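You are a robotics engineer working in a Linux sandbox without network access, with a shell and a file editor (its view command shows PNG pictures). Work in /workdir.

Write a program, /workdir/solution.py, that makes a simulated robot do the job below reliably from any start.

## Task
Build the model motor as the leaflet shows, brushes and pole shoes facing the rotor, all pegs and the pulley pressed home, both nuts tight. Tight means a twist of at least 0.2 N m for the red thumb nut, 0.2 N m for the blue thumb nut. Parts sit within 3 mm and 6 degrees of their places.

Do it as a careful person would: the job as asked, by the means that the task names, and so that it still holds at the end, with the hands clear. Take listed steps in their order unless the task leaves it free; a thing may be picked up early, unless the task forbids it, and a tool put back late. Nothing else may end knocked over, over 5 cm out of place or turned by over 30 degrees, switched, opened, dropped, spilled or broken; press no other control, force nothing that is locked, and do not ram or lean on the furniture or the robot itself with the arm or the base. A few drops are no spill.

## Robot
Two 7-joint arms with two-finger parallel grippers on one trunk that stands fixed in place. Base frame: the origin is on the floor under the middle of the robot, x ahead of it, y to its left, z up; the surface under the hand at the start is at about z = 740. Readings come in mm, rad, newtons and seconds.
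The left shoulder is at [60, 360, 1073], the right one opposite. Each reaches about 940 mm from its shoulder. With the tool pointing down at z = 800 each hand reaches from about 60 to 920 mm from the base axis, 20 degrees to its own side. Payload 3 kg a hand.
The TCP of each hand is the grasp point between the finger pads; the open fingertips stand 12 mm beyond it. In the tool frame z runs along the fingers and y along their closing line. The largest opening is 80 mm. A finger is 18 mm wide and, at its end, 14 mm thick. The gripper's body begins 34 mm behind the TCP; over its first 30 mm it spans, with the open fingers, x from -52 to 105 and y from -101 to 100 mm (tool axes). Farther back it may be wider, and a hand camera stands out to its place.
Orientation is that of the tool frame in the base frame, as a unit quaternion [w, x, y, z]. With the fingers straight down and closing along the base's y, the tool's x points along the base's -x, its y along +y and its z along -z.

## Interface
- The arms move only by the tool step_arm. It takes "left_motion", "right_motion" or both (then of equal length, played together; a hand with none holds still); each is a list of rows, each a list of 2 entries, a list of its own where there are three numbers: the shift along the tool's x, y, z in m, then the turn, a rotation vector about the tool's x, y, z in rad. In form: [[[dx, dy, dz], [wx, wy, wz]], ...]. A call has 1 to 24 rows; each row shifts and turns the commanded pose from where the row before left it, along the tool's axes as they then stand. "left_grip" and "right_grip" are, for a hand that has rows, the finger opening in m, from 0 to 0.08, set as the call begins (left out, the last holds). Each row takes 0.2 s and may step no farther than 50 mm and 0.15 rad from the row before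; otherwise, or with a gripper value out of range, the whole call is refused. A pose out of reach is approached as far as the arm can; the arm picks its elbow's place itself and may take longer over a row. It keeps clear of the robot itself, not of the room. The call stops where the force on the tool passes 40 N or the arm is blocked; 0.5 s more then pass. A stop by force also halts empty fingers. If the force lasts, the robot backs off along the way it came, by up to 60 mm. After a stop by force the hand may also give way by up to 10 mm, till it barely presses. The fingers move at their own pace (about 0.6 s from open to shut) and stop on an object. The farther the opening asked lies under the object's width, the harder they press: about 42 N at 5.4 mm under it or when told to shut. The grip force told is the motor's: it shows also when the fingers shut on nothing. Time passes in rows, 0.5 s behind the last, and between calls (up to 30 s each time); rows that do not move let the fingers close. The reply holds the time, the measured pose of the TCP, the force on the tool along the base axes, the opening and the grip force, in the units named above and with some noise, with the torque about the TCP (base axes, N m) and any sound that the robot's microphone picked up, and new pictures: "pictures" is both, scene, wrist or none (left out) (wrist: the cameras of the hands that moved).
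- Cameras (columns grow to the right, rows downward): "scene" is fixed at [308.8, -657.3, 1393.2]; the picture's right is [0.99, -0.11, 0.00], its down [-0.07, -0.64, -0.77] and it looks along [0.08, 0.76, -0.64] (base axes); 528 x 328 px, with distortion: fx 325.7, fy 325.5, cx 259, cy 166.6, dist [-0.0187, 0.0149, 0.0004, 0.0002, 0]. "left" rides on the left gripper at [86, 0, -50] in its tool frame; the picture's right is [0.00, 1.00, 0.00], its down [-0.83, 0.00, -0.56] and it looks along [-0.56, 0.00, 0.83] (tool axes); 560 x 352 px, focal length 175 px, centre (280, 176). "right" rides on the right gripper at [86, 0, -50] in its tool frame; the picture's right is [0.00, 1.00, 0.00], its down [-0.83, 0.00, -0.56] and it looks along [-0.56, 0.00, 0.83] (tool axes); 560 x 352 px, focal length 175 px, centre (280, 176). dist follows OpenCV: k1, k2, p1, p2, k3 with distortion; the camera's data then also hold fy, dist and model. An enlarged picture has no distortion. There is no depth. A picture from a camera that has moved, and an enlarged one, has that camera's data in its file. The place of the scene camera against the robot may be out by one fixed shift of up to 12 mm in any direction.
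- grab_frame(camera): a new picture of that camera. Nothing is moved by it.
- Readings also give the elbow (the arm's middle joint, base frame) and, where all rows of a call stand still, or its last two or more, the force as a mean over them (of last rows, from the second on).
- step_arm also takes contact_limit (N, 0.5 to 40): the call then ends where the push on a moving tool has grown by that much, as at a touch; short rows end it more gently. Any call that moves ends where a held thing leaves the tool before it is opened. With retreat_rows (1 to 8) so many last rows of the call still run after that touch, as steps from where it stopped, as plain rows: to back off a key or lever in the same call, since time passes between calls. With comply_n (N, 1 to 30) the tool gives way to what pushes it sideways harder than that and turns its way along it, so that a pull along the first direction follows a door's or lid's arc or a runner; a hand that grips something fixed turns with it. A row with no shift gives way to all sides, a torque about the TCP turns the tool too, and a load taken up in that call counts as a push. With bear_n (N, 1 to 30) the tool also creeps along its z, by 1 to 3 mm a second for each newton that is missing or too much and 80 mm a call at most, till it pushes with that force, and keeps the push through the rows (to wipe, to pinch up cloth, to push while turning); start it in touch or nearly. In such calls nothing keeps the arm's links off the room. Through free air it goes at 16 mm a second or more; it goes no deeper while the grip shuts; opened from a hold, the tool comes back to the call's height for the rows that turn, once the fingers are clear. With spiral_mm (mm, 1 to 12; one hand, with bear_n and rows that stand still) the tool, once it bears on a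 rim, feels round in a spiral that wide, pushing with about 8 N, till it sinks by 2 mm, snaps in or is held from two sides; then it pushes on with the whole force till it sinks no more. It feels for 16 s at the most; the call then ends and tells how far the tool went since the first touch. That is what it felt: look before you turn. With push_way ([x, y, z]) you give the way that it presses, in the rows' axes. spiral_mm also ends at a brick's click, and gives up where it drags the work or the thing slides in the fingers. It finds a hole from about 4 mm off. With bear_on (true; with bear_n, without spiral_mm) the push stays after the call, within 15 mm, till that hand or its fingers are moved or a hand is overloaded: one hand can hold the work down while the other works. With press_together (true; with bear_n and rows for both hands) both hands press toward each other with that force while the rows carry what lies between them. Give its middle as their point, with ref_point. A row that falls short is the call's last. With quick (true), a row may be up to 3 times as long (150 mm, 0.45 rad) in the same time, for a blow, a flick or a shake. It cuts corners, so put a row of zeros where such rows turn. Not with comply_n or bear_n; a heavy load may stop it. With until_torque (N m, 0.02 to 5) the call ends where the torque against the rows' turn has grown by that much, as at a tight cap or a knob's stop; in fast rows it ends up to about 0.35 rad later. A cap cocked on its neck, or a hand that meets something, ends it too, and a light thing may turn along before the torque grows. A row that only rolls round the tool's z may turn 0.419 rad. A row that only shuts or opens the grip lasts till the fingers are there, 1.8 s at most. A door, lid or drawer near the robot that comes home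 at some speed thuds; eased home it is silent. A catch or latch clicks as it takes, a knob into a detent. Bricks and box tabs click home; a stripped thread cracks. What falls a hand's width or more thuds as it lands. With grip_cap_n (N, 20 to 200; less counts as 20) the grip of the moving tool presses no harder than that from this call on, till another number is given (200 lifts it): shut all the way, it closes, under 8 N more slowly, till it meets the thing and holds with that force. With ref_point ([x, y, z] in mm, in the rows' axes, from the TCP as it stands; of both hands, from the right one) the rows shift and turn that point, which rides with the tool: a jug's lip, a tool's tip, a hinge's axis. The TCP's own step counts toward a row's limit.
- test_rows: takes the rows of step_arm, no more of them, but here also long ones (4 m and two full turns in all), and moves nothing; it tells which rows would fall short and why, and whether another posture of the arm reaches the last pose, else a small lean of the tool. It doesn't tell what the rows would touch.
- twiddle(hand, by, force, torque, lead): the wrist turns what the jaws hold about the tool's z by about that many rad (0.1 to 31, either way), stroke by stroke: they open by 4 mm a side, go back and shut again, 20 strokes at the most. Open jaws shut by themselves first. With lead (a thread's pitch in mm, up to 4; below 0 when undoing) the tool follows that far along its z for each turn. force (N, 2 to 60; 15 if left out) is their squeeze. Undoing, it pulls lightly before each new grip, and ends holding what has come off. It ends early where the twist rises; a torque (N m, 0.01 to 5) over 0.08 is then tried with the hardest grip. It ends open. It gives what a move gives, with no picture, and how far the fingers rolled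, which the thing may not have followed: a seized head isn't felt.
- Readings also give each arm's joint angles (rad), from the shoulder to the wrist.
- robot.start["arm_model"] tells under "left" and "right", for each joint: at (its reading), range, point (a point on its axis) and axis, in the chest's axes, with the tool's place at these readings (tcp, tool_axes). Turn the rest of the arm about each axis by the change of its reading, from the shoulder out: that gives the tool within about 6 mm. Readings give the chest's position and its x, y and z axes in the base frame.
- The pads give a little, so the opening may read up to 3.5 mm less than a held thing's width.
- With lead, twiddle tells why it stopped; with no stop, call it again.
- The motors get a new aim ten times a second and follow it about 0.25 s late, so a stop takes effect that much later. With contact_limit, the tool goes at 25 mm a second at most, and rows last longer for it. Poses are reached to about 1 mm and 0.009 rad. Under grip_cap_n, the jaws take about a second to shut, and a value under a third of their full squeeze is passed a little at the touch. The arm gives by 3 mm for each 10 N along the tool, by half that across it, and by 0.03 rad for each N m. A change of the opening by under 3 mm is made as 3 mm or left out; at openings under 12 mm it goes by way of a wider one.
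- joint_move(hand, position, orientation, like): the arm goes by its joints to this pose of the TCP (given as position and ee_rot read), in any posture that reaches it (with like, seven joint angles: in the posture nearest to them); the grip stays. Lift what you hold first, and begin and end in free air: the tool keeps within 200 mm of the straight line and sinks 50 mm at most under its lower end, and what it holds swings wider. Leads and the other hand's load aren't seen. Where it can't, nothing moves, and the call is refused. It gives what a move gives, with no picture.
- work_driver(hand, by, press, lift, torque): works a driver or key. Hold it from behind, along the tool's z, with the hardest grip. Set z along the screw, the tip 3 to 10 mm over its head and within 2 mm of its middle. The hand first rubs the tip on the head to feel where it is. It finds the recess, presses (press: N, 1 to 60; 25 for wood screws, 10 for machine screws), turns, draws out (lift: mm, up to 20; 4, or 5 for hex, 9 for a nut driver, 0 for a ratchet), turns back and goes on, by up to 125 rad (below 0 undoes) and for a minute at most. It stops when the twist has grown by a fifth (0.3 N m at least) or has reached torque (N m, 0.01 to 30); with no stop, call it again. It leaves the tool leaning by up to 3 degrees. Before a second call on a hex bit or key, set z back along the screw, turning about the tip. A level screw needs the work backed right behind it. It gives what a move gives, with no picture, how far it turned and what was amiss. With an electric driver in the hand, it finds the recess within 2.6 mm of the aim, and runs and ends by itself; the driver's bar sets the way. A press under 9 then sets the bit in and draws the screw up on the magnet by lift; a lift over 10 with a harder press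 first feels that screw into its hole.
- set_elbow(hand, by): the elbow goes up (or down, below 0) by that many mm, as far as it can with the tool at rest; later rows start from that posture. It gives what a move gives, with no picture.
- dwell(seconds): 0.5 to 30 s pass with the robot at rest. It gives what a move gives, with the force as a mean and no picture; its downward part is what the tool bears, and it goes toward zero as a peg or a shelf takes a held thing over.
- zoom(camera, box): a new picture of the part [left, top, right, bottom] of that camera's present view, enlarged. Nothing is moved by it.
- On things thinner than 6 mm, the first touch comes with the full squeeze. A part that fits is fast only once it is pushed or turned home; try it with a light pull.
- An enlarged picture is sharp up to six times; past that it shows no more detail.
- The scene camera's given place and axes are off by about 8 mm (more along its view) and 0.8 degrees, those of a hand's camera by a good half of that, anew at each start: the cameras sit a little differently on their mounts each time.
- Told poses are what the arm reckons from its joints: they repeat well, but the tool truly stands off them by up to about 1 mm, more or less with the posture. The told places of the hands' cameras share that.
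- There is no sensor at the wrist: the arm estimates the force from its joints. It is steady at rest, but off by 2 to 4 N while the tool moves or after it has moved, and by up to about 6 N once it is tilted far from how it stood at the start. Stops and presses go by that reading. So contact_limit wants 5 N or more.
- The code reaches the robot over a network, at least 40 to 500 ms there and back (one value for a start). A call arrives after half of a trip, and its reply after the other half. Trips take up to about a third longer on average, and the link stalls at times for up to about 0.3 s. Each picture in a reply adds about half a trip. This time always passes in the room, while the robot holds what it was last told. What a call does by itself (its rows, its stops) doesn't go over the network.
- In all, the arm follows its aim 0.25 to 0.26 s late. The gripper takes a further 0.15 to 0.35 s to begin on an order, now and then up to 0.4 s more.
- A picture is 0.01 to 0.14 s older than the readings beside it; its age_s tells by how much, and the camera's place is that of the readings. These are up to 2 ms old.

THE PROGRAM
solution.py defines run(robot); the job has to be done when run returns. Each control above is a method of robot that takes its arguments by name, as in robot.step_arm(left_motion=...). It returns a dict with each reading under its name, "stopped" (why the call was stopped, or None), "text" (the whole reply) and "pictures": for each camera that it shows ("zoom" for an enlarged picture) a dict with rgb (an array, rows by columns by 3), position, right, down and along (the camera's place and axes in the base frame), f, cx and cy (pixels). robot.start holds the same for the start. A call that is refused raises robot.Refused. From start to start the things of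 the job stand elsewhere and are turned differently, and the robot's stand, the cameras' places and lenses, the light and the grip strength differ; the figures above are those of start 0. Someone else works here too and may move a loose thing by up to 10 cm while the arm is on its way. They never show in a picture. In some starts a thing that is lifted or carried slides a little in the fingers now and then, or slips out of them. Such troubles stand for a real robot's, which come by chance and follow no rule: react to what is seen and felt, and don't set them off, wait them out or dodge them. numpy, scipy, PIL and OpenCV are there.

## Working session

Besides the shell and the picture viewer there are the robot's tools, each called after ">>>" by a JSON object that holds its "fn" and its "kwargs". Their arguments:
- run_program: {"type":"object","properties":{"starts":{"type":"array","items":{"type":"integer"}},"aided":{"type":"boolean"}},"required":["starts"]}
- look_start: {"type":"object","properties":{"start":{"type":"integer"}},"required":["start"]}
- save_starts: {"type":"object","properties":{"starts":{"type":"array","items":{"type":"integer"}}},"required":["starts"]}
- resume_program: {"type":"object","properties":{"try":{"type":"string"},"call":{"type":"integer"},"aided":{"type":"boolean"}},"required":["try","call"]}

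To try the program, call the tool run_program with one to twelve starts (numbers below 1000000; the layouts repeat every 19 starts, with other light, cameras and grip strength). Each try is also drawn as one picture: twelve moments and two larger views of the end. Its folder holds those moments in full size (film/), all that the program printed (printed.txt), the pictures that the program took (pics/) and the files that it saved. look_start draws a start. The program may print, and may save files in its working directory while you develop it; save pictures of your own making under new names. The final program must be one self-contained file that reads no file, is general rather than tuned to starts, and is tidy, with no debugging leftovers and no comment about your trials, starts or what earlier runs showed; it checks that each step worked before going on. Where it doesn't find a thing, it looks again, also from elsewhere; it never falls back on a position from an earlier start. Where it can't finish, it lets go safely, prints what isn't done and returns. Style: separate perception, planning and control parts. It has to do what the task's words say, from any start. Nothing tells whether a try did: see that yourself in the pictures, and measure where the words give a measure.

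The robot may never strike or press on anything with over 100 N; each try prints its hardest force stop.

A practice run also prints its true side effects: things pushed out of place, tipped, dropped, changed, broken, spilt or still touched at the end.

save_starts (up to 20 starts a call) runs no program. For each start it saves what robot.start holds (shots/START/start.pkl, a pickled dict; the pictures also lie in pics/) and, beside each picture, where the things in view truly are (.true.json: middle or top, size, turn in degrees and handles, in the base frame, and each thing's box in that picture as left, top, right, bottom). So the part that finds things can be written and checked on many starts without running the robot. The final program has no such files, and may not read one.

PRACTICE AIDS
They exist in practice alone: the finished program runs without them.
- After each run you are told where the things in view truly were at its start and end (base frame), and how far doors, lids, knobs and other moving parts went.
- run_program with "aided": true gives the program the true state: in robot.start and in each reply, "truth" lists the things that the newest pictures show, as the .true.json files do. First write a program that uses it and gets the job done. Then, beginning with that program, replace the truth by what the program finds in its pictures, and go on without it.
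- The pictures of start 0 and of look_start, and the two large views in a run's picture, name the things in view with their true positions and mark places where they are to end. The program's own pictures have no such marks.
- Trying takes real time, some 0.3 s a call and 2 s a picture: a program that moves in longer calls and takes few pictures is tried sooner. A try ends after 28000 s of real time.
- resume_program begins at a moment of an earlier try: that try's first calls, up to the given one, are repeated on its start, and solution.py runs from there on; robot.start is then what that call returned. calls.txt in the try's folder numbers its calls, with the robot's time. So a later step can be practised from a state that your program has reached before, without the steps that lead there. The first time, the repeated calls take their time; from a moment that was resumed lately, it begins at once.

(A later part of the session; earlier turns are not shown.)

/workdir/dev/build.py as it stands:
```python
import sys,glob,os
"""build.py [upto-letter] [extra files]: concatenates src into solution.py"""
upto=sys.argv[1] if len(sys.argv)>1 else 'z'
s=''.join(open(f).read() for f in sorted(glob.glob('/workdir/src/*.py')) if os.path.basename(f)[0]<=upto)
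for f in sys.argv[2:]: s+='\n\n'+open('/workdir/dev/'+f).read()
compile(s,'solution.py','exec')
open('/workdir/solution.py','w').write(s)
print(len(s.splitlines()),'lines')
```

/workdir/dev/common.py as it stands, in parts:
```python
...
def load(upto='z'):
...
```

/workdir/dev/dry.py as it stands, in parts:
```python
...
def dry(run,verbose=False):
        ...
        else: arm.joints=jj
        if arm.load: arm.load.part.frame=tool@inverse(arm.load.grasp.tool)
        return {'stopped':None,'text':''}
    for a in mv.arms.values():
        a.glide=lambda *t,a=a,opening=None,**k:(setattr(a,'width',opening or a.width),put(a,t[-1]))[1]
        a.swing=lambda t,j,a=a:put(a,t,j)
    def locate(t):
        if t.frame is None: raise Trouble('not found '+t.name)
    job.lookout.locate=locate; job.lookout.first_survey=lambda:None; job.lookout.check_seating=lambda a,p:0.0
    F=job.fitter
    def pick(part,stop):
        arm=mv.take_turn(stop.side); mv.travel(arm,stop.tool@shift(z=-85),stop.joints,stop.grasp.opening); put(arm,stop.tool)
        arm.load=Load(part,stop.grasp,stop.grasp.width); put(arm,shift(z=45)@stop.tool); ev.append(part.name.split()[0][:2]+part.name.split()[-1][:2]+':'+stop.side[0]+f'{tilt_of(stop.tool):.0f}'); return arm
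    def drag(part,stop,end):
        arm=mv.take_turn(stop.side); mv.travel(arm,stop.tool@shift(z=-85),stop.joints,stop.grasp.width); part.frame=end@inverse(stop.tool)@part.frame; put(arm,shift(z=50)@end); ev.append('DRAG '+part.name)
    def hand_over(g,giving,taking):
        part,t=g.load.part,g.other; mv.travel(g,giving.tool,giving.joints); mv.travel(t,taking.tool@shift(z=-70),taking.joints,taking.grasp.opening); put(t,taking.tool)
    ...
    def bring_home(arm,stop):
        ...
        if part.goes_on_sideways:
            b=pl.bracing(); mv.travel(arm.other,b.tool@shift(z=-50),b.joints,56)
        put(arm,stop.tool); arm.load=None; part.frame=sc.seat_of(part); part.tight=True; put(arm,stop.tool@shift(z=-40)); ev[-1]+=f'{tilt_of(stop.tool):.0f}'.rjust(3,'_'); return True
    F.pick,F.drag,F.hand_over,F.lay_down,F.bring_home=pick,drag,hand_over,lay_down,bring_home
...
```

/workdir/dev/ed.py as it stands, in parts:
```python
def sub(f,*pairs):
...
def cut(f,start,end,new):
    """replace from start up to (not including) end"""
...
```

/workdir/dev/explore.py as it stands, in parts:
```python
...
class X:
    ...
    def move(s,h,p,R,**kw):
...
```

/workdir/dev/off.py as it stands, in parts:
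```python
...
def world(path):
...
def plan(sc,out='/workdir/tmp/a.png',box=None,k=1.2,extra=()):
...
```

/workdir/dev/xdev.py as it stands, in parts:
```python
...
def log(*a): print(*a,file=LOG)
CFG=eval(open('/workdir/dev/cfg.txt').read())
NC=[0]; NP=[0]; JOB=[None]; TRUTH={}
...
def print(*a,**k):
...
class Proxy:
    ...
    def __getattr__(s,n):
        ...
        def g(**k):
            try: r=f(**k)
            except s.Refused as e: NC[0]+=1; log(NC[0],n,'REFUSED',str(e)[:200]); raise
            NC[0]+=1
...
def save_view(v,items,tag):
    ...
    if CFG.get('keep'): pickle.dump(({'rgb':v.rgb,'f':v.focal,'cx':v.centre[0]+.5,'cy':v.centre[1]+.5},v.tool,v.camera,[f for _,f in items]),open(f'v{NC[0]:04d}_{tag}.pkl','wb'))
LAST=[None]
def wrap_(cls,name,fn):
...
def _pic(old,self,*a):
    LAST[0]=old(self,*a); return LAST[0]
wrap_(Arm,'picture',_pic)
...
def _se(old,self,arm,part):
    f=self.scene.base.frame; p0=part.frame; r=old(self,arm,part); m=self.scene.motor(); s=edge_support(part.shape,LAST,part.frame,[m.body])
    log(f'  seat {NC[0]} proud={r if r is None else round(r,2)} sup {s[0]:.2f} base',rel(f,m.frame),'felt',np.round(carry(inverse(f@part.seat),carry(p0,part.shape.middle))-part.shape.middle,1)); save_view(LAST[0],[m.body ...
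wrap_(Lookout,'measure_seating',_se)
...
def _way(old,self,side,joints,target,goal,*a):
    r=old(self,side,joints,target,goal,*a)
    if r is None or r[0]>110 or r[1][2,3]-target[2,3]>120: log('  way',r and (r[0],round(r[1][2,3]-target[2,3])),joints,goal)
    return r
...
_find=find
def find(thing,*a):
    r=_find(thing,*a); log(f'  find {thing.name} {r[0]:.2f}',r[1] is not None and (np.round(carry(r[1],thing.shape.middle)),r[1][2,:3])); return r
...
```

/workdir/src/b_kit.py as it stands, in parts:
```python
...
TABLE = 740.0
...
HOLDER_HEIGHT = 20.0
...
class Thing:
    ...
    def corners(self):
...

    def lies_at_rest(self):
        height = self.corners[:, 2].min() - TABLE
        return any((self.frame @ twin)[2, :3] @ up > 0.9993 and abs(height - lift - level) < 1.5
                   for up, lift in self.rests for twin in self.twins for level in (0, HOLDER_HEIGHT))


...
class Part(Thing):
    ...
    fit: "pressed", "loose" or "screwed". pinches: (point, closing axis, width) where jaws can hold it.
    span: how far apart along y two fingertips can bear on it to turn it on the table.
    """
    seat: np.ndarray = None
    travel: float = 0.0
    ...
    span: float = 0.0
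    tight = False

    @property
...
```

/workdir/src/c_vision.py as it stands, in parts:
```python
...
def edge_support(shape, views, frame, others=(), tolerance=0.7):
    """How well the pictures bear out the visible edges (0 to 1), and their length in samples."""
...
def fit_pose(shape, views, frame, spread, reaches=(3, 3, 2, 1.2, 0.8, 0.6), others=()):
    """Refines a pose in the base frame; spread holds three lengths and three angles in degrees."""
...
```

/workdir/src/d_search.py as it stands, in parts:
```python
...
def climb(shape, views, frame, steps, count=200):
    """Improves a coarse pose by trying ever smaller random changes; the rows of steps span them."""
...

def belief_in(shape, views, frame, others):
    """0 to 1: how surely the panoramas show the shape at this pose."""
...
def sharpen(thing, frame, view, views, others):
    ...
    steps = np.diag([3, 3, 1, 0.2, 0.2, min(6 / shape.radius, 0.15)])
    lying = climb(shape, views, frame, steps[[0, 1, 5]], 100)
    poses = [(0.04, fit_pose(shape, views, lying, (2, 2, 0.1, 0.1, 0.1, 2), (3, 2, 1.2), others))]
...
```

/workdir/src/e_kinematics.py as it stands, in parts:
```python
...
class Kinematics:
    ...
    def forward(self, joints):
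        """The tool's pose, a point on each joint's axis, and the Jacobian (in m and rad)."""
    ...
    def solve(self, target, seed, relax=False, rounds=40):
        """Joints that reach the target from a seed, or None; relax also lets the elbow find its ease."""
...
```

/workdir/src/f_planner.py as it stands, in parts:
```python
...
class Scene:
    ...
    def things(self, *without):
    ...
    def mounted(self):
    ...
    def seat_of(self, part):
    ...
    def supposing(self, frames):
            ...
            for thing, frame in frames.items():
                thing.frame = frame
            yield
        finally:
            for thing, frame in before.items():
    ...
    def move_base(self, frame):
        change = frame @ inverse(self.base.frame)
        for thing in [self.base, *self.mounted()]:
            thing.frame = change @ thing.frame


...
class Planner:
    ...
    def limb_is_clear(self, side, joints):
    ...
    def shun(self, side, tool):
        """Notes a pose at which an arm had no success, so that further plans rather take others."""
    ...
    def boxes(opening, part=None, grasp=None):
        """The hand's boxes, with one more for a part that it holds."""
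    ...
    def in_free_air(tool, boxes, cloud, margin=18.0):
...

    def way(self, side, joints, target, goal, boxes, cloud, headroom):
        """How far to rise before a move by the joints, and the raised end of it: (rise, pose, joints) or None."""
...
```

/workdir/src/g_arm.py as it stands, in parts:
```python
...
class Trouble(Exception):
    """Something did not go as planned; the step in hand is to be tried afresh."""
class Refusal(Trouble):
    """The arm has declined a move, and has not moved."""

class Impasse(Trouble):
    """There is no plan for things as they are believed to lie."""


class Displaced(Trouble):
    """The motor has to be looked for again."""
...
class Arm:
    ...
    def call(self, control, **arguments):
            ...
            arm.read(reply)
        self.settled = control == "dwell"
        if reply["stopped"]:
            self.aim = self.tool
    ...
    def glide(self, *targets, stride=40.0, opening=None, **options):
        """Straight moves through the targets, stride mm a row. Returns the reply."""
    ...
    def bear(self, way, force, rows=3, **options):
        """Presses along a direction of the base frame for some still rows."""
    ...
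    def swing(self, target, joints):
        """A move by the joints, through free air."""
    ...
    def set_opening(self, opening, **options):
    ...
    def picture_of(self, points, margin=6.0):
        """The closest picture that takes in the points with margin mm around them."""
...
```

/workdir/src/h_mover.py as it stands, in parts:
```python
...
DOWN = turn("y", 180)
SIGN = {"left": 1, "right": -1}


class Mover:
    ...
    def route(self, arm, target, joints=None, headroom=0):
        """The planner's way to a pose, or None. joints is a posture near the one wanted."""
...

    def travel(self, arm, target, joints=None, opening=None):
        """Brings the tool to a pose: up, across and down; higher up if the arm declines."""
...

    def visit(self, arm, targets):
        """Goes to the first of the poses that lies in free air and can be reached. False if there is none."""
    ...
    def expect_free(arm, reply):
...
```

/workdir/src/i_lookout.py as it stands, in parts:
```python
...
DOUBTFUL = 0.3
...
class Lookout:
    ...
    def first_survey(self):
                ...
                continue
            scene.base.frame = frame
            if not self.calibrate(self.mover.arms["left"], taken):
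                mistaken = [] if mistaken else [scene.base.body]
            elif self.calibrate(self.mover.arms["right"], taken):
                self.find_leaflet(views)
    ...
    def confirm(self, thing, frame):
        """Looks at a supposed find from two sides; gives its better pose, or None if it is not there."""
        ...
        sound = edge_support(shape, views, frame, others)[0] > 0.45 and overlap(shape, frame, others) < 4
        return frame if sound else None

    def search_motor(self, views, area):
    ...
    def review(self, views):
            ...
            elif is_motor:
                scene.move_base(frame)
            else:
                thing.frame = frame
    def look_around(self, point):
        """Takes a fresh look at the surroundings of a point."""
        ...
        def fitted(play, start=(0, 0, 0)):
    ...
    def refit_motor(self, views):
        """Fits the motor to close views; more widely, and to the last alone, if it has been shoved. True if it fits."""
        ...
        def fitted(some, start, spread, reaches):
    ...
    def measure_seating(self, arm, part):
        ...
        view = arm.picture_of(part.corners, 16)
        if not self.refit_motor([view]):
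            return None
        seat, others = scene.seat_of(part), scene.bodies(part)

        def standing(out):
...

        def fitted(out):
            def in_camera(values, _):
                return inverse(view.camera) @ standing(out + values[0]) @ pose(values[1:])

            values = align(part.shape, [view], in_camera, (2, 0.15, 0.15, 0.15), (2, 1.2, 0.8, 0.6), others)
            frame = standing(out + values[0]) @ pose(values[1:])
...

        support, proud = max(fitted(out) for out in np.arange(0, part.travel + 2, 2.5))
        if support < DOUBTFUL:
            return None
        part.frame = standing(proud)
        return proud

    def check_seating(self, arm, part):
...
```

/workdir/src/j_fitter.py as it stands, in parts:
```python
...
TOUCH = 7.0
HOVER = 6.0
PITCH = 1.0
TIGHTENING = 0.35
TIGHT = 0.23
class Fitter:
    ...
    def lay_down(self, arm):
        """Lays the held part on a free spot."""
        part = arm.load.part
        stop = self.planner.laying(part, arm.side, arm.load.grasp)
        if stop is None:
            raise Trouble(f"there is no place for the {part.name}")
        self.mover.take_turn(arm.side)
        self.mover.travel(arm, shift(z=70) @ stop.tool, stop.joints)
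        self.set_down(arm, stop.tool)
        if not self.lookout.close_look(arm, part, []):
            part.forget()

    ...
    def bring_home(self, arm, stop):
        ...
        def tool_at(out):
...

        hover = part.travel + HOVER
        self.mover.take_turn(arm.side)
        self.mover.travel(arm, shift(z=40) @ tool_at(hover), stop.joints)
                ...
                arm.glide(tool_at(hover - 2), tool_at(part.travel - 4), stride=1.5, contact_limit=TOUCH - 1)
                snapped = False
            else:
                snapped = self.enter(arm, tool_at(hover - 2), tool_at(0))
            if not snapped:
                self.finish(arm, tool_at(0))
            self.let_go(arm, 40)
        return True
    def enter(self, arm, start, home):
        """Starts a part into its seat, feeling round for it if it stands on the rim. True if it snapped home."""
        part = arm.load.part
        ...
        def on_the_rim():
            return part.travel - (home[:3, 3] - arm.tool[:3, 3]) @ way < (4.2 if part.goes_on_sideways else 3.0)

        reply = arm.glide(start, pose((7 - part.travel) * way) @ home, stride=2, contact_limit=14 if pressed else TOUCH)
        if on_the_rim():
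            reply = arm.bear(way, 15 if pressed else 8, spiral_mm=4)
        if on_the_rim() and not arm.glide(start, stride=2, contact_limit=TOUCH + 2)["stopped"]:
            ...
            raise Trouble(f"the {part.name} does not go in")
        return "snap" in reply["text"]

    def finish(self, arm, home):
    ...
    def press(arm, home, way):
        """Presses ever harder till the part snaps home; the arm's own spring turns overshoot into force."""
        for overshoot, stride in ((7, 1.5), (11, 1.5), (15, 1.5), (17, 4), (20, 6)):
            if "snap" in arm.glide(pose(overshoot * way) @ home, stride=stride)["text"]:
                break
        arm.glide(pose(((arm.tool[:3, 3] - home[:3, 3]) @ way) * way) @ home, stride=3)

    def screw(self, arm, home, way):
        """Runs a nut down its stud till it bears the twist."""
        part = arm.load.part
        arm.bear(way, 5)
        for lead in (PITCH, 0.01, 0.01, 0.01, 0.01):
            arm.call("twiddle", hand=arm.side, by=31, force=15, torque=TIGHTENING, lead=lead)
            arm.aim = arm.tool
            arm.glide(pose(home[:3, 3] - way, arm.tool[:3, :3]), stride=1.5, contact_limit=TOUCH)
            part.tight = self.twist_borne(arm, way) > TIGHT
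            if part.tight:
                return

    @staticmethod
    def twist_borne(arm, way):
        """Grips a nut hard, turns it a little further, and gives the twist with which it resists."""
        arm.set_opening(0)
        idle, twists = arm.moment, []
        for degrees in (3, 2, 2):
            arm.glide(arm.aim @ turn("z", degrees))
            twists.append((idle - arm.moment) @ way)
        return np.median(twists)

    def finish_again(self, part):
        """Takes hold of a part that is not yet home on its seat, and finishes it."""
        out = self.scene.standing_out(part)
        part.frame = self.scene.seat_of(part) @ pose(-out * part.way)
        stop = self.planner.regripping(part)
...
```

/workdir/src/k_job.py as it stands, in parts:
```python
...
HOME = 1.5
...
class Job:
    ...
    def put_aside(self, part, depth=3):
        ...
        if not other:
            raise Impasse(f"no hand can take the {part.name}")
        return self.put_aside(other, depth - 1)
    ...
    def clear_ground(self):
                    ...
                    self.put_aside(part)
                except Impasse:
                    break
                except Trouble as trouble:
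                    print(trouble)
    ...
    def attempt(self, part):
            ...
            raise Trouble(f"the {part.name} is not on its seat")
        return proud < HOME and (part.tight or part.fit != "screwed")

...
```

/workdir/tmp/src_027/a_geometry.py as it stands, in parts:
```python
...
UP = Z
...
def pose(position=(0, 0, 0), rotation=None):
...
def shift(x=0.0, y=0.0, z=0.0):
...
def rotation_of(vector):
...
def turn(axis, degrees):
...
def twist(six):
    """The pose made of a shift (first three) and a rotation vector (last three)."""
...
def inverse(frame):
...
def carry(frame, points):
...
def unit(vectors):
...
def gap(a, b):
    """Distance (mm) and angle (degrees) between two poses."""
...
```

```bash
cd /workdir; W=260 dev/lg 032_start34 "== 6" "== 7" | tail -17; W=330 dev/lg 032_start32 "== 5" "== 6" | tail -16;  W=330 dev/lg 032_start37 "== 3" "== 4" | tail -15
```

```text
 470 653.5 step r  [461.6 -36.6 905.2] F [-0.8  1.9 -1.9] w 34.1 
  load 472 slid=True sup 0.81/95 [ 0.6  0.1 -2.3][-0.1  0.5  0. ]
  placing yellow brush holder 0s l w13.5 tcp[ 0. -1. 47.] tilt15 str0.0 at[ 416. -110.  809.]
 473 655.8 step r  [461.7 -36.8 934.6] F [ 3.3  0.7 -1. ] w 34.1 
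 474 659.1 join r  [ 450.2 -639.  1010.2] F [ 1.1 -0.2  0. ] w 34.1 
 475 662.3 join l  [ 415.9 -109.4  934.7] F [-0.2 -2.1 -0.7] w 13.0 
 476 663.7 step l  [ 415.7 -109.9  869.1] F [ 0.1 -1.4 -0.3] w 13.0 
  load 478 slid=False sup 0.63/95 [0.1 0.1 0.1][-0.   0.1  0. ]
  motor 479 True sup 0.75/562 [-0.3  0.5  0.1][ 0.   0.1 -0.1] [ 450.33 -147.38  762.4 ]
 480 667.8 step l contact_limi=7.0 [ 416.1 -109.6  828.7] F [ 0.8 -1.4 -0.7] w 13.0 
  load 482 slid=False sup 0.66/95 [0.1 0.  0.1][0.  0.3 0. ]
  motor 483 True sup 0.74/531 [ 0.1 -0.  -0.1][-0.  0.  0.] [ 450.32 -147.45  762.31]
 484 671.3 step l contact_limi=14 [ 417.3 -110.3  826.7] F [ 1.  -0.8 -0.1] w 13.0 row 7: TOUCH
 485 676.5 step l bear_n=15 push_way=[0.266, -0.006, 0.964] spiral_mm=4 [ 413.7 -109.8  812.4] F [ 0.7 -1.5  1.7] w 13.0 row 3: it sank and bears again, or is held from two sides; the commanded pose is now the measured one the left tool went since the first to
 486 677.5 step l left_grip=0.022 [ 413.7 -109.7  812.2] F [ 1.2 -0.8  0.2] w 22.1 
 487 679.1 step l  [ 404.1 -109.6  850.7] F [ 0.8 -0.7  0.1] w 22.1 
  seat 489 proud=-0.61 sup 0.81 base [-0.  0.  0.][ 0.  0. -0.] felt [ 0.  -2.9  2.9]
  motor 396 True sup 0.58/344 [ 0.6  0.1 -0.2][0. 0. 0.] [450.65 -50.05 762.13]
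 397 590.3 join l  [450.5  23.8 853.3] F [1.7 1.  0.7] w 22.1 
 398 591.5 step l left_grip=0.056 [450.8  24.2 853.3] F [1.6 1.1 0.7] w 56.1 
  motor 400 True sup 0.79/499 [-0.2 -0.3  0.3][-0.  0. -0.] [450.31 -49.82 762.41]
 401 596.0 step l contact_limi=7.0 [451.3  23.4 803.6] F [0.4 0.1 1.9] w 56.1 
 402 597.7 step l left_grip=0.0 [450.3  23.9 803.8] F [ 0.2 -0.3  1.4] w 47.9 
 403 600.2 step r contact_limi=7.0 [ 450.1 -150.2  808.6] F [-0.1 -1.1  1.4] w 32.3 
  load 405 slid=False sup 0.72/120 [ 0.  0. -0.][-0.  0. -0.]
  motor 406 True sup 0.51/347 [ 0.3  0.3 -0.2][ 0.  -0.   0.1] [450.57 -50.14 762.2 ]
 407 604.6 step r contact_limi=14 [ 450.3 -142.4  807.9] F [ 0.  -3.   0.7] w 32.3 row 7: TOUCH
 408 612.9 step r bear_n=15 push_way=[-1.0, 0.002, -0.006] spiral_mm=4 [ 449.6 -131.1  808.6] F [-0.1 -1.9  1. ] w 32.3 row 3: it sank and bears again, or is held from two sides; the commanded pose is now the measured one the right tool went since the first touch: [-0.3, 11.3, 0.6] heard: snap
 409 614.0 step r right_grip=0.042 [ 449.6 -131.   808.6] F [-0.7 -0.4  0.8] w 42.5 
 410 615.6 step r  [ 450.4 -130.7  848.1] F [-0.2 -0.3 -1.4] w 42.5 
 411 616.9 step l left_grip=0.062 [450.1  25.3 804.2] F [ 0.5 -0.6  1.1] w 61.9 
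 412 618.6 step l  [449.8  25.3 863.9] F [ 0.6 -0.6  0.3] w 61.9 
  seat 414 proud=-1.66 sup 0.55 base [ 0.2 -0.2 -0.2][ 0.   0.  -0.2] felt [-1.3 -1.3  0.5]
  motor 276 True sup 0.78/725 [-0.1 -0.2 -0.3][-0.  0. -0.] [499.72  50.12 762.  ]
 277 379.6 step l contact_limi=7.0 [499.9 125.1 830.7] F [-1.9  0.8  0. ] w 48.1 
  load 279 slid=False sup 0.89/92 [ 0.  0. -0.][ 0. -0. -0.]
  motor 280 True sup 0.70/555 [0.1 0.1 0.1][ 0. -0. -0.] [499.74  50.04 762.13]
 281 383.2 step l contact_limi=14 [500.4 126.1 822.8] F [-4.7  2.1 12.4] w 48.1 
 282 392.9 step l bear_n=15 push_way=[0.499, -0.006, 0.867] spiral_mm=4 [498.1 126.5 819.6] F [0.9 1.4 0.2] w 48.1 row 3: it sank and bears again, or is held from two sides; the commanded pose is now the measured one the left tool went since the first touch: [-2.4, 0.4, -3.2]
 283 395.2 step l  [498.8 126.3 817.5] F [-6.8  0.9 26.2] w 48.1 
 284 396.4 step l  [499.  126.4 816.4] F [-6.5  0.4 33.8] w 48.1 
 285 397.6 step l  [499.5 126.3 815.4] F [-3.4  0.1  0.6] w 48.1 row 3: the force on the tool passed its limit at 42 N
 286 399.2 step l  [499.8 126.5 815.1] F [-1.2 -2.3 -0.8] w 48.1 row 5: the force on the tool passed its limit at 46 N
 287 400.6 step l  [500.3 126.8 814.4] F [-2.9  0.6  1.6] w 48.1 row 4: the force on the tool passed its limit at 50 N heard: snap
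 288 401.3 step l  [499.4 127.  814.6] F [ 2.2  0.6 -0.8] w 48.1 
 289 403.2 step l left_grip=0.056 [499.4 127.  814.6] F [-1.5  0.9 -0.2] w 55.9 
 290 404.8 step l  [495.3 147.1 848.2] F [-0.5  0.8 -1.8] w 55.9 
  seat 292 proud=1.04 sup 0.56 base [0.3 0.  0.1][0.1 0.1 0. ] felt [-1.4 -0.   0.2]
```

```bash
cd /workdir/dev; rm -rf ../tmp/src_032; cp -r ../src ../tmp/src_032; cat > /tmp/e.py <<'E'
import sys; sys.path.insert(0,'/workdir/dev')
from ed import *
sub('f_planner.py','''        change = frame @ inverse(self.base.frame)
        for thing in [self.base, *self.mounted()]:
            thing.frame = change @ thing.frame
''','''        self.base.frame = frame
        for part in self.mounted():
            part.frame = self.seat_of(part)
''')
cut('f_planner.py','    def way(self, side',None,'''    def legs(self, side, start, end, is_free, depth):
        """Postures that lead from one posture to another, bent up and outwards at most depth times over; or None."""
        kinematics = self.kinematics[side]
        if all(map(is_free, np.linspace(start, end, 14)[1:-1])):
            return kinematics.legs(start, end)
        first_tool, tool, last_tool = (kinematics.forward(joints)[0] for joints in np.linspace(start, end, 3))
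        tool[2, 3] = max(tool[2, 3], (first_tool[2, 3] + last_tool[2, 3]) / 2)
        for outwards, rise in ((0, 20), (0, 60), (60, 30), (0, 110), (120, 60), (0, 180)) if depth else ():
            middle = kinematics.solve(pose(outwards * unit(tool[:3, 3] * (1, 1, 0)) + rise * UP) @ tool, (start + end) / 2)
            if middle is not None and is_free(middle, 15):
                there = self.legs(side, start, middle, is_free, depth - 1)
                onwards = there and self.legs(side, middle, end, is_free, depth - 1)
                return onwards and there + onwards
        return None

    def way(self, side, joints, target, goal, boxes, cloud, headroom):
        """How far to rise before a move by the joints, and its postures up to one over the target; or None."""
        kinematics = self.kinematics[side]
        here = kinematics.forward(joints)[0]

        @functools.lru_cache(maxsize=None)
        def raised(at_end, rise):
            tool = shift(z=rise) @ (target if at_end else here)
            return kinematics.solve(tool, goal if at_end else joints) if self.in_free_air(tool, boxes, cloud) else None

        def is_free(posture, spare=0):
            tool = shift(z=-8 - headroom - spare) @ kinematics.forward(posture)[0]
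            return self.in_free_air(tool, boxes, cloud) and self.limb_is_clear(side, posture)

        choices = itertools.product((0, 30, 65, 110, 170, 250), (0, 30, 65, 110, 170, 250), (0, 3))
        for before, after, depth in sorted(choices, key=lambda choice: choice[0] + choice[1] + max(choice) + 60 * choice[2]):
            start, end = raised(False, before), raised(True, after)
            if start is not None and end is not None and (legs := self.legs(side, start, end, is_free, depth)):
                return before, legs
        return None
''')
cut('h_mover.py','    def travel(self','    def visit(self','''    def follow(self, arm, legs, insist):
        """Goes through the postures by the joints; False if the arm has taken up others on the way.

        A leg that the arm declines is cut in two. With insist, a short one is then made as a wary straight move.
        """
        while legs:
            tool = arm.kinematics.forward(legs[0])[0]
            try:
                self.expect_free(arm, arm.swing(tool, legs[0]))
            except Refusal:
                if np.abs(legs[0] - arm.joints).max() > SHORT_LEG:
                    legs = [(arm.joints + legs[0]) / 2, *legs]
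                    continue
                if not insist:
                    raise
                self.expect_free(arm, arm.glide(tool, stride=10, contact_limit=12))
            if len(legs) > 1 and np.abs(legs[0] - arm.joints).max() > SHORT_LEG:
                return False
            legs = legs[1:]
        return True

    def get_over(self, arm, target, joints, headroom, insist):
        """Brings the tool to a place over a pose. As the arm picks its elbow's place, every rise calls for a new plan."""
        for _ in range(7):
            way = self.route(arm, target, joints, headroom)
            if way is None:
                break
            rise, legs = way
            if rise:
                self.expect_free(arm, arm.glide(shift(z=rise) @ arm.aim, stride=25))
            elif self.follow(arm, legs, insist):
                return
        raise Refusal("no way")

    def travel(self, arm, target, joints=None, opening=None):
        """Brings the tool to a pose: up, across and down; higher up if the arm declines."""
        for headroom, insist in ((0, False), (50, False), (0, True)):
            with contextlib.suppress(Refusal):
                self.get_over(arm, target, joints, headroom, insist)
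                if opening is not None or gap(arm.aim, target)[0] > 1:
                    self.expect_free(arm, arm.glide(target, stride=20, opening=opening))
                return
        self.planner.shun(arm.side, target)
        raise Refusal(f"the {arm.side} arm has no free way")

''')
sub('h_mover.py','''SIGN = {"left": 1, "right": -1}
''','''SIGN = {"left": 1, "right": -1}
SHORT_LEG = 0.35
''')
# rests
sub('b_kit.py','''    def lies_at_rest(self):
        height = self.corners[:, 2].min() - TABLE
        return any((self.frame @ twin)[2, :3] @ up > 0.9993 and abs(height - lift - level) < 1.5
                   for up, lift in self.rests for twin in self.twins for level in (0, HOLDER_HEIGHT))
''','''    def rest_near(self, frame, distance, degrees):
        """A pose within these bounds of the given one in which it lies in a usual way, or None."""
        middle = carry(frame, self.shape.middle)
        for (up, lift), twin, level in itertools.product(self.rests, self.twins, (0, HOLDER_HEIGHT)):
            leaning = (frame @ twin)[:3, :3] @ up
            if leaning[2] > np.cos(np.radians(degrees)):
                resting = pose(middle, rotation_of(np.cross(leaning, UP))) @ pose(-middle) @ frame
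                rise = TABLE + level + lift - carry(resting, self.shape.corners)[:, 2].min()
                if abs(rise) < distance:
                    return shift(z=rise) @ resting
        return None

    def lies_at_rest(self):
        return self.rest_near(self.frame, 1.5, 2.2) is not None
''','''    tight = False
''','''    fast = False
    presses = 0
''','''    span: how far apart along y two fingertips can bear on it to turn it on the table.
''','''    span: how far apart along y two fingertips can bear on it to turn it on the table.
    fast: whether it has snapped home or is screwed tight. presses: how often it has borne the hardest push.
''')
cut('d_search.py','''    lying = climb(shape, views, frame, steps[[0, 1, 5]], 100)''','''def find(thing''','''    lying, poses = [climb(shape, views, frame, steps[[0, 1, 5]], 100)], []
    if isinstance(thing, Part):
        ray = unit(view.camera[:3, 3] - middle)
        free = climb(shape, views, pose(7 * ray) @ frame, np.vstack([steps, [*(9 * ray), 0, 0, 0]]))
        free = fit_pose(shape, views, free, (2, 2, 3, 5, 5, 3), (3, 2, 1.5, 1.2), others)
        lying.append(thing.rest_near(free, 3.5, 7))
        poses.append((0.0, out_of_table(shape, free)))
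    poses += [(0.04, fit_pose(shape, views, place, (2, 2, 0.1, 0.1, 0.1, 2), (3, 2, 1.2), others))
              for place in lying if place is not None]
    return max(((bonus + belief_in(shape, views, place, others), place) for bonus, place in poses), key=first)


''')
sub('d_search.py','''def belief_in(''','''def out_of_table(shape, frame):
    """The pose, raised by what little it may have sunk into the table."""
    return shift(z=np.clip(TABLE - carry(frame, shape.corners)[:, 2].min(), 0, 2.5)) @ frame


def belief_in(''')
sub('i_lookout.py','''        return frame if sound else None
''','''        return out_of_table(shape, frame) if sound else None

    def reconsider(self, part):
        """Takes a fresh look at a part's surroundings, and a close one at the part."""
        self.look_around(part.middle)
        frame = None if part.frame is None else self.confirm(part, part.frame)
        if frame is not None:
            part.frame = frame
''','''            scene.base.frame = frame
            for part in scene.mounted():
                part.frame = scene.seat_of(part)
''','''            scene.move_base(frame)
''','''        if not self.refit_motor([view]):
            return None
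''','''        if not self.refit_motor([view, arm.picture_of(scene.base.corners)]):
            return None
''','''        def fitted(out):
''','''        def fitted(out, play):
''','''(2, 0.15, 0.15, 0.15), (2, 1.2, 0.8, 0.6), others)''','''(2, play, play, play), (2, 1.2, 0.8, 0.6), others)''',
'''        support, proud = max(fitted(out) for out in np.arange(0, part.travel + 2, 2.5))
        if support < DOUBTFUL:
            return None
        part.frame = standing(proud)
        return proud
''','''        for play in (0.15, 0.8):
            support, proud = max(fitted(out, play) for out in np.arange(0, part.travel + 2, 2.5))
            if support > DOUBTFUL:
                part.frame = standing(proud)
                return proud
        return None
''','''            else:
                thing.frame = frame
''','''            else:
                thing.frame = out_of_table(thing.shape, frame)
''')
sub('g_arm.py','''class Impasse(Trouble):
    """There is no plan for things as they are believed to lie."""


''','','''        self.settled = control == "dwell"
''','''        if self.load and "snap" in reply["text"]:
            self.load.part.fast = True
        self.settled = control == "dwell"
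''')
sub('k_job.py','''            raise Impasse(f"no hand can take the {part.name}")''','''            self.lookout.reconsider(part)
            raise Trouble(f"no hand can take the {part.name}")''','''                except Impasse:
                    break
''','','''        return proud < HOME and (part.tight or part.fit != "screwed")''','''        return proud < HOME if part.fit == "loose" else part.fast and proud < HOME + 1''')
sub('j_fitter.py','''        hover = part.travel + HOVER
''','''        hover, part.fast = part.travel + HOVER, False
''','''                snapped = False
            else:
                snapped = self.enter(arm, tool_at(hover - 2), tool_at(0))
            if not snapped:
''','''            else:
                self.enter(arm, tool_at(hover - 2), tool_at(0))
            if not part.fast:
''','''feeling round for it if it stands on the rim. True if it snapped home."""''','''feeling round for it if it stands on the rim."""''',
'''            return part.travel - (home[:3, 3] - arm.tool[:3, 3]) @ way < (4.2 if part.goes_on_sideways else 3.0)

        reply = arm.glide(start''','''            entered = part.travel - (home[:3, 3] - arm.tool[:3, 3]) @ way
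            return not part.fast and entered < (4.2 if part.goes_on_sideways else 3.0)

        arm.glide(start''','''            reply = arm.bear(way, 15''','''            arm.bear(way, 15''','''        return "snap" in reply["text"]
''','','''        for overshoot, stride in ((7, 1.5), (11, 1.5), (15, 1.5), (17, 4), (20, 6)):
            if "snap" in arm.glide(pose(overshoot * way) @ home, stride=stride)["text"]:
                break
''','''        part = arm.load.part
        for overshoot, stride in ((7, 1.5), (11, 1.5), (15, 1.5), (17, 4), (20, 6)):
            arm.glide(pose(overshoot * way) @ home, stride=stride)
            if part.fast:
                break
        else:
            part.presses += 1
            part.fast = part.presses >= 3
''')
cut('j_fitter.py','    def screw(self','    def finish_again','''    def screw(self, arm, home, way):
        """Runs a nut down its stud till it bears the twist."""
        part = arm.load.part
        arm.bear(way, 5)
        for lead in (PITCH, 0.01, 0.01, 0.01, 0.01):
            reply = arm.call("twiddle", hand=arm.side, by=31, force=15, torque=TIGHTENING, lead=lead)
            arm.aim = arm.tool
            arm.glide(pose(home[:3, 3] + 1.5 * way, arm.tool[:3, :3]), stride=1.5, contact_limit=TOUCH)
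            part.fast = self.twist_borne(arm, way) > (TIGHT if "twist" in reply["text"] else TIGHT + 0.08)
            if part.fast:
                return
            arm.glide(pose(home[:3, 3] - way, arm.tool[:3, :3]))

    @staticmethod
    def twist_borne(arm, way):
        """Grips a nut hard, turns it a little further, lets go, and gives the twist with which it resisted."""
        def twist_after(degrees, opening=None):
            arm.glide(arm.aim @ turn("z", degrees), opening=opening)
            return -arm.moment @ way

        arm.set_opening(0)
        loaded = [twist_after(degrees) for degrees in (3, 2, 2)]
        arm.set_opening(arm.load.grasp.opening)
        return np.median(loaded) - np.mean([twist_after(0) for _ in range(3)])

''')
sub('j_fitter.py','''        def twist_after(degrees, opening=None):
            arm.glide(arm.aim @ turn("z", degrees), opening=opening)''','''        def twist_after(degrees):
            arm.glide(arm.aim @ turn("z", degrees))''')
sub('/workdir/dev/xdev.py','''    if r is None or r[0]>110 or r[1][2,3]-target[2,3]>120: log('  way',r and (r[0],round(r[1][2,3]-target[2,3])),joints,goal)''','''    if r is None or r[0]>110 or len(r[1])>3: log('  way',r and (r[0],len(r[1])),joints,goal)''',
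"log(NC[0],n,'REFUSED',str(e)[:200]); raise","log(NC[0],n,'REFUSED',str(e)[:40],JOB[0].mover.arms[k.get('hand','left')].joints,np.array(k.get('like',0)),np.array(k.get('position',0))); raise",
"LAST[0]=old(self,*a); return LAST[0]","LAST[:]=[old(self,*a)]; PREV[:]=[*PREV[-1:],LAST[0]]; return LAST[0]","LAST=[None]","LAST=[None]; PREV=[]",
"s=edge_support(part.shape,LAST,part.frame,[m.body])","s=edge_support(part.shape,PREV[:1],part.frame,[m.body]); s2=edge_support(m.shape,LAST,m.frame,[part.body])",
"sup {s[0]:.2f} base'","sup {s[0]:.2f} {s2[0]:.2f} base'","save_view(LAST[0],[m.body,part.body],'seat')","save_view(PREV[0],[m.body,part.body],'seat')")
sub('/workdir/dev/dry.py','part.tight=True','part.fast=True',"job.lookout.locate=locate;","job.lookout.locate=locate; job.lookout.reconsider=lambda p:None;")
E
python3 /tmp/e.py; grep -n "sharpen" -A8 ../src/d_search.py | sed -n 1,12p; grep -n "heading(\|wrap(\|on_level(" ../src/*.py | head
cat > t.py <<'E'
from off import *
def test(ck,side,j0,j1):
    sc,pl=world(ck); k=pl.kinematics[side]; j0,j1=np.array(j0),np.array(j1)
    cloud=np.vstack([t.cloud[::3] for t in sc.things() if np.linalg.norm(t.middle-k.forward(j0)[0][:3,3])>130 or not isinstance(t,Part)])
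    t=time.time(); r=pl.way(side,j0,k.forward(j1)[0],j1,pl.boxes(25),cloud,0); print(ck,round(time.time()-t,1),k.forward(j0)[0][:3,3],r and r[0])
    for q in (r[1] if r else []): print('   ',q,k.forward(q)[0][:3,3])
test('032_start32/ck14','right',[-0.75,0.32,1.39,2.63,2.52,-0.53,-0.71],[0.62,0.12,0,2.33,-0.01,0.68,0.63])
test('032_start34/ck10','right',[-0.31,0.3,1.02,2.78,2.21,-0.32,0.81],[0.45,0.03,-0.,2.49,0.,0.61,0.96])
test('032_start33/ck7','right',[1.7,0.78,-1.12,2.73,1.73,0.85,-1.56],[0.64,0.35,0.02,2.17,1.62,0.67,-2.58])
E
python3 t.py
```

```text
280:def sharpen(thing, frame, view, views, others):
281-    """Fits a coarse pose to all views, both as it lies and free to tilt and rise; gives (belief, pose)."""
282-    shape, middle = thing.shape, carry(frame, thing.shape.middle)
283-    views = list(dict.fromkeys([view, *views_onto(middle, views)]))
284-    steps = np.diag([3, 3, 1, 0.2, 0.2, min(6 / shape.radius, 0.15)])
285-    lying, poses = [climb(shape, views, frame, steps[[0, 1, 5]], 100)], []
286-    if isinstance(thing, Part):
287-        ray = unit(view.camera[:3, 3] - middle)
288-        free = climb(shape, views, pose(7 * ray) @ frame, np.vstack([steps, [*(9 * ray), 0, 0, 0]]))
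--
303:                best = max(best, sharpen(thing, frame, view, views, others), key=first)
304-        if best[0] > SURE:
../src/a_geometry.py:92:def heading(vector):
../src/a_geometry.py:96:def wrap(degrees):
../src/c_vision.py:46:    def on_level(self, pixels, height):
032_start32/ck14 0.0 [ 303.07 -235.85  866.02] 0
    [-0.07  0.19  0.7   2.47  1.26  0.11 -0.04] [503.15 -92.19 898.89]
    [ 0.62  0.06  0.    2.31 -0.01  0.75  0.63] [482.46 -59.08 957.86]
032_start34/ck10 0.0 [ 276.67 -251.31  806.72] 0
    [-0.15 -0.25  0.76  2.9   1.26  0.2   1.56] [ 400.1  -219.25  897.9 ]
    [-0.08 -0.35  0.62  2.83  1.    0.39  1.55] [ 425.35 -187.51  949.09]
    [ 0.15 -0.25  0.34  2.69  0.69  0.5   1.32] [ 448.49 -147.98  971.49]
    [ 0.45  0.03 -0.    2.49  0.    0.61  0.96] [ 485.89 -154.31  916.29]
032_start33/ck7 0.0 [ 374.21 -259.46  757.65] 110
    [ 1.97  0.21 -1.51  2.76  0.88  0.65 -1.25] [ 375.13 -211.88  839.9 ]
    [ 1.68 -0.15 -1.21  2.66  0.55  0.51 -1.26] [ 427.94 -133.92  905.45]
    [ 0.64  0.35  0.02  2.17  1.62  0.67 -2.58] [501.43  58.5  903.22]
```

```bash
cd /workdir/dev; (timeout 500 python3 srch.py 032_start33 2>&1 | tail -5; V=1 timeout 300 python3 dry.py 032_start33 ) & (V=1 timeout 550 python3 dry.py 032_start34/ck_s 032_start40/ck_s 032_start32/ck_s); wait
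```

```text
032_start33 [] [] 28
start34/ck_s 42 grho:r0LAY blpo:l0H__0 whpo:r0H__0 roro:r15__0 blca:r0H_30 whca:r0LAY whca:l15H_30 pupu:r15__0 yeho:r0H__0 grho:l0H__0 resh:l0LAY resh:l0H__0 blsh:r8H__0 fico:r0__0 seco:l0__0 brbr:l0__0 renu:l2__0 blnu:l0__0 [the motor is built]
start33/ck_o 43 blpo:l0H__0 whpo:r28_30 roro:r0__0 blca:l15LAY blca:r0H_30 whca:l15H_30 pupu:r0__0 yeho:l15H_15 grho:r0H__0 resh:l0H__0 blsh:r7H__0 fico:l0__0 seco:r0__0 brbr:l0__0 renu:l0__0 blnu:r0__0 [the motor is built]
start40/ck_s 45 DRAG yellow brush holder blsh:r12LAY blpo:l15H__0 whpo:r0H_15 roro:r0__0 blca:l14H__0 whca:l15H_30 pupu:r0__0 yeho:l0H__0 grho:r30LAY grho:r15LAY grho:l0H__0 resh:r0H__0 blsh:r6H__0 fico:l0__0 seco:r0__0 brbr:l0__0 renu:l0__0 blnu:r0__0 [the motor is built]
start32/ck_s 54 resh:l6LAY blpo:l0H__0 DRAG white post whpo:r0LAY whpo:r0H__0 roro:r0__0 blca:r0H_30 whca:l15H_30 pupu:r15__0 yeho:r0H__0 grho:l15H_15 resh:l0H__0 blsh:r8H__0 fico:l15_15 seco:l0__0 brbr:l0__0 renu:l0__0 blnu:r0__0 [the motor is built]
```

```bash
cd /workdir; echo "dict(attempts=6)" > dev/cfg.txt; python3 dev/build.py z xdev.py
```

```text
2922 lines
```

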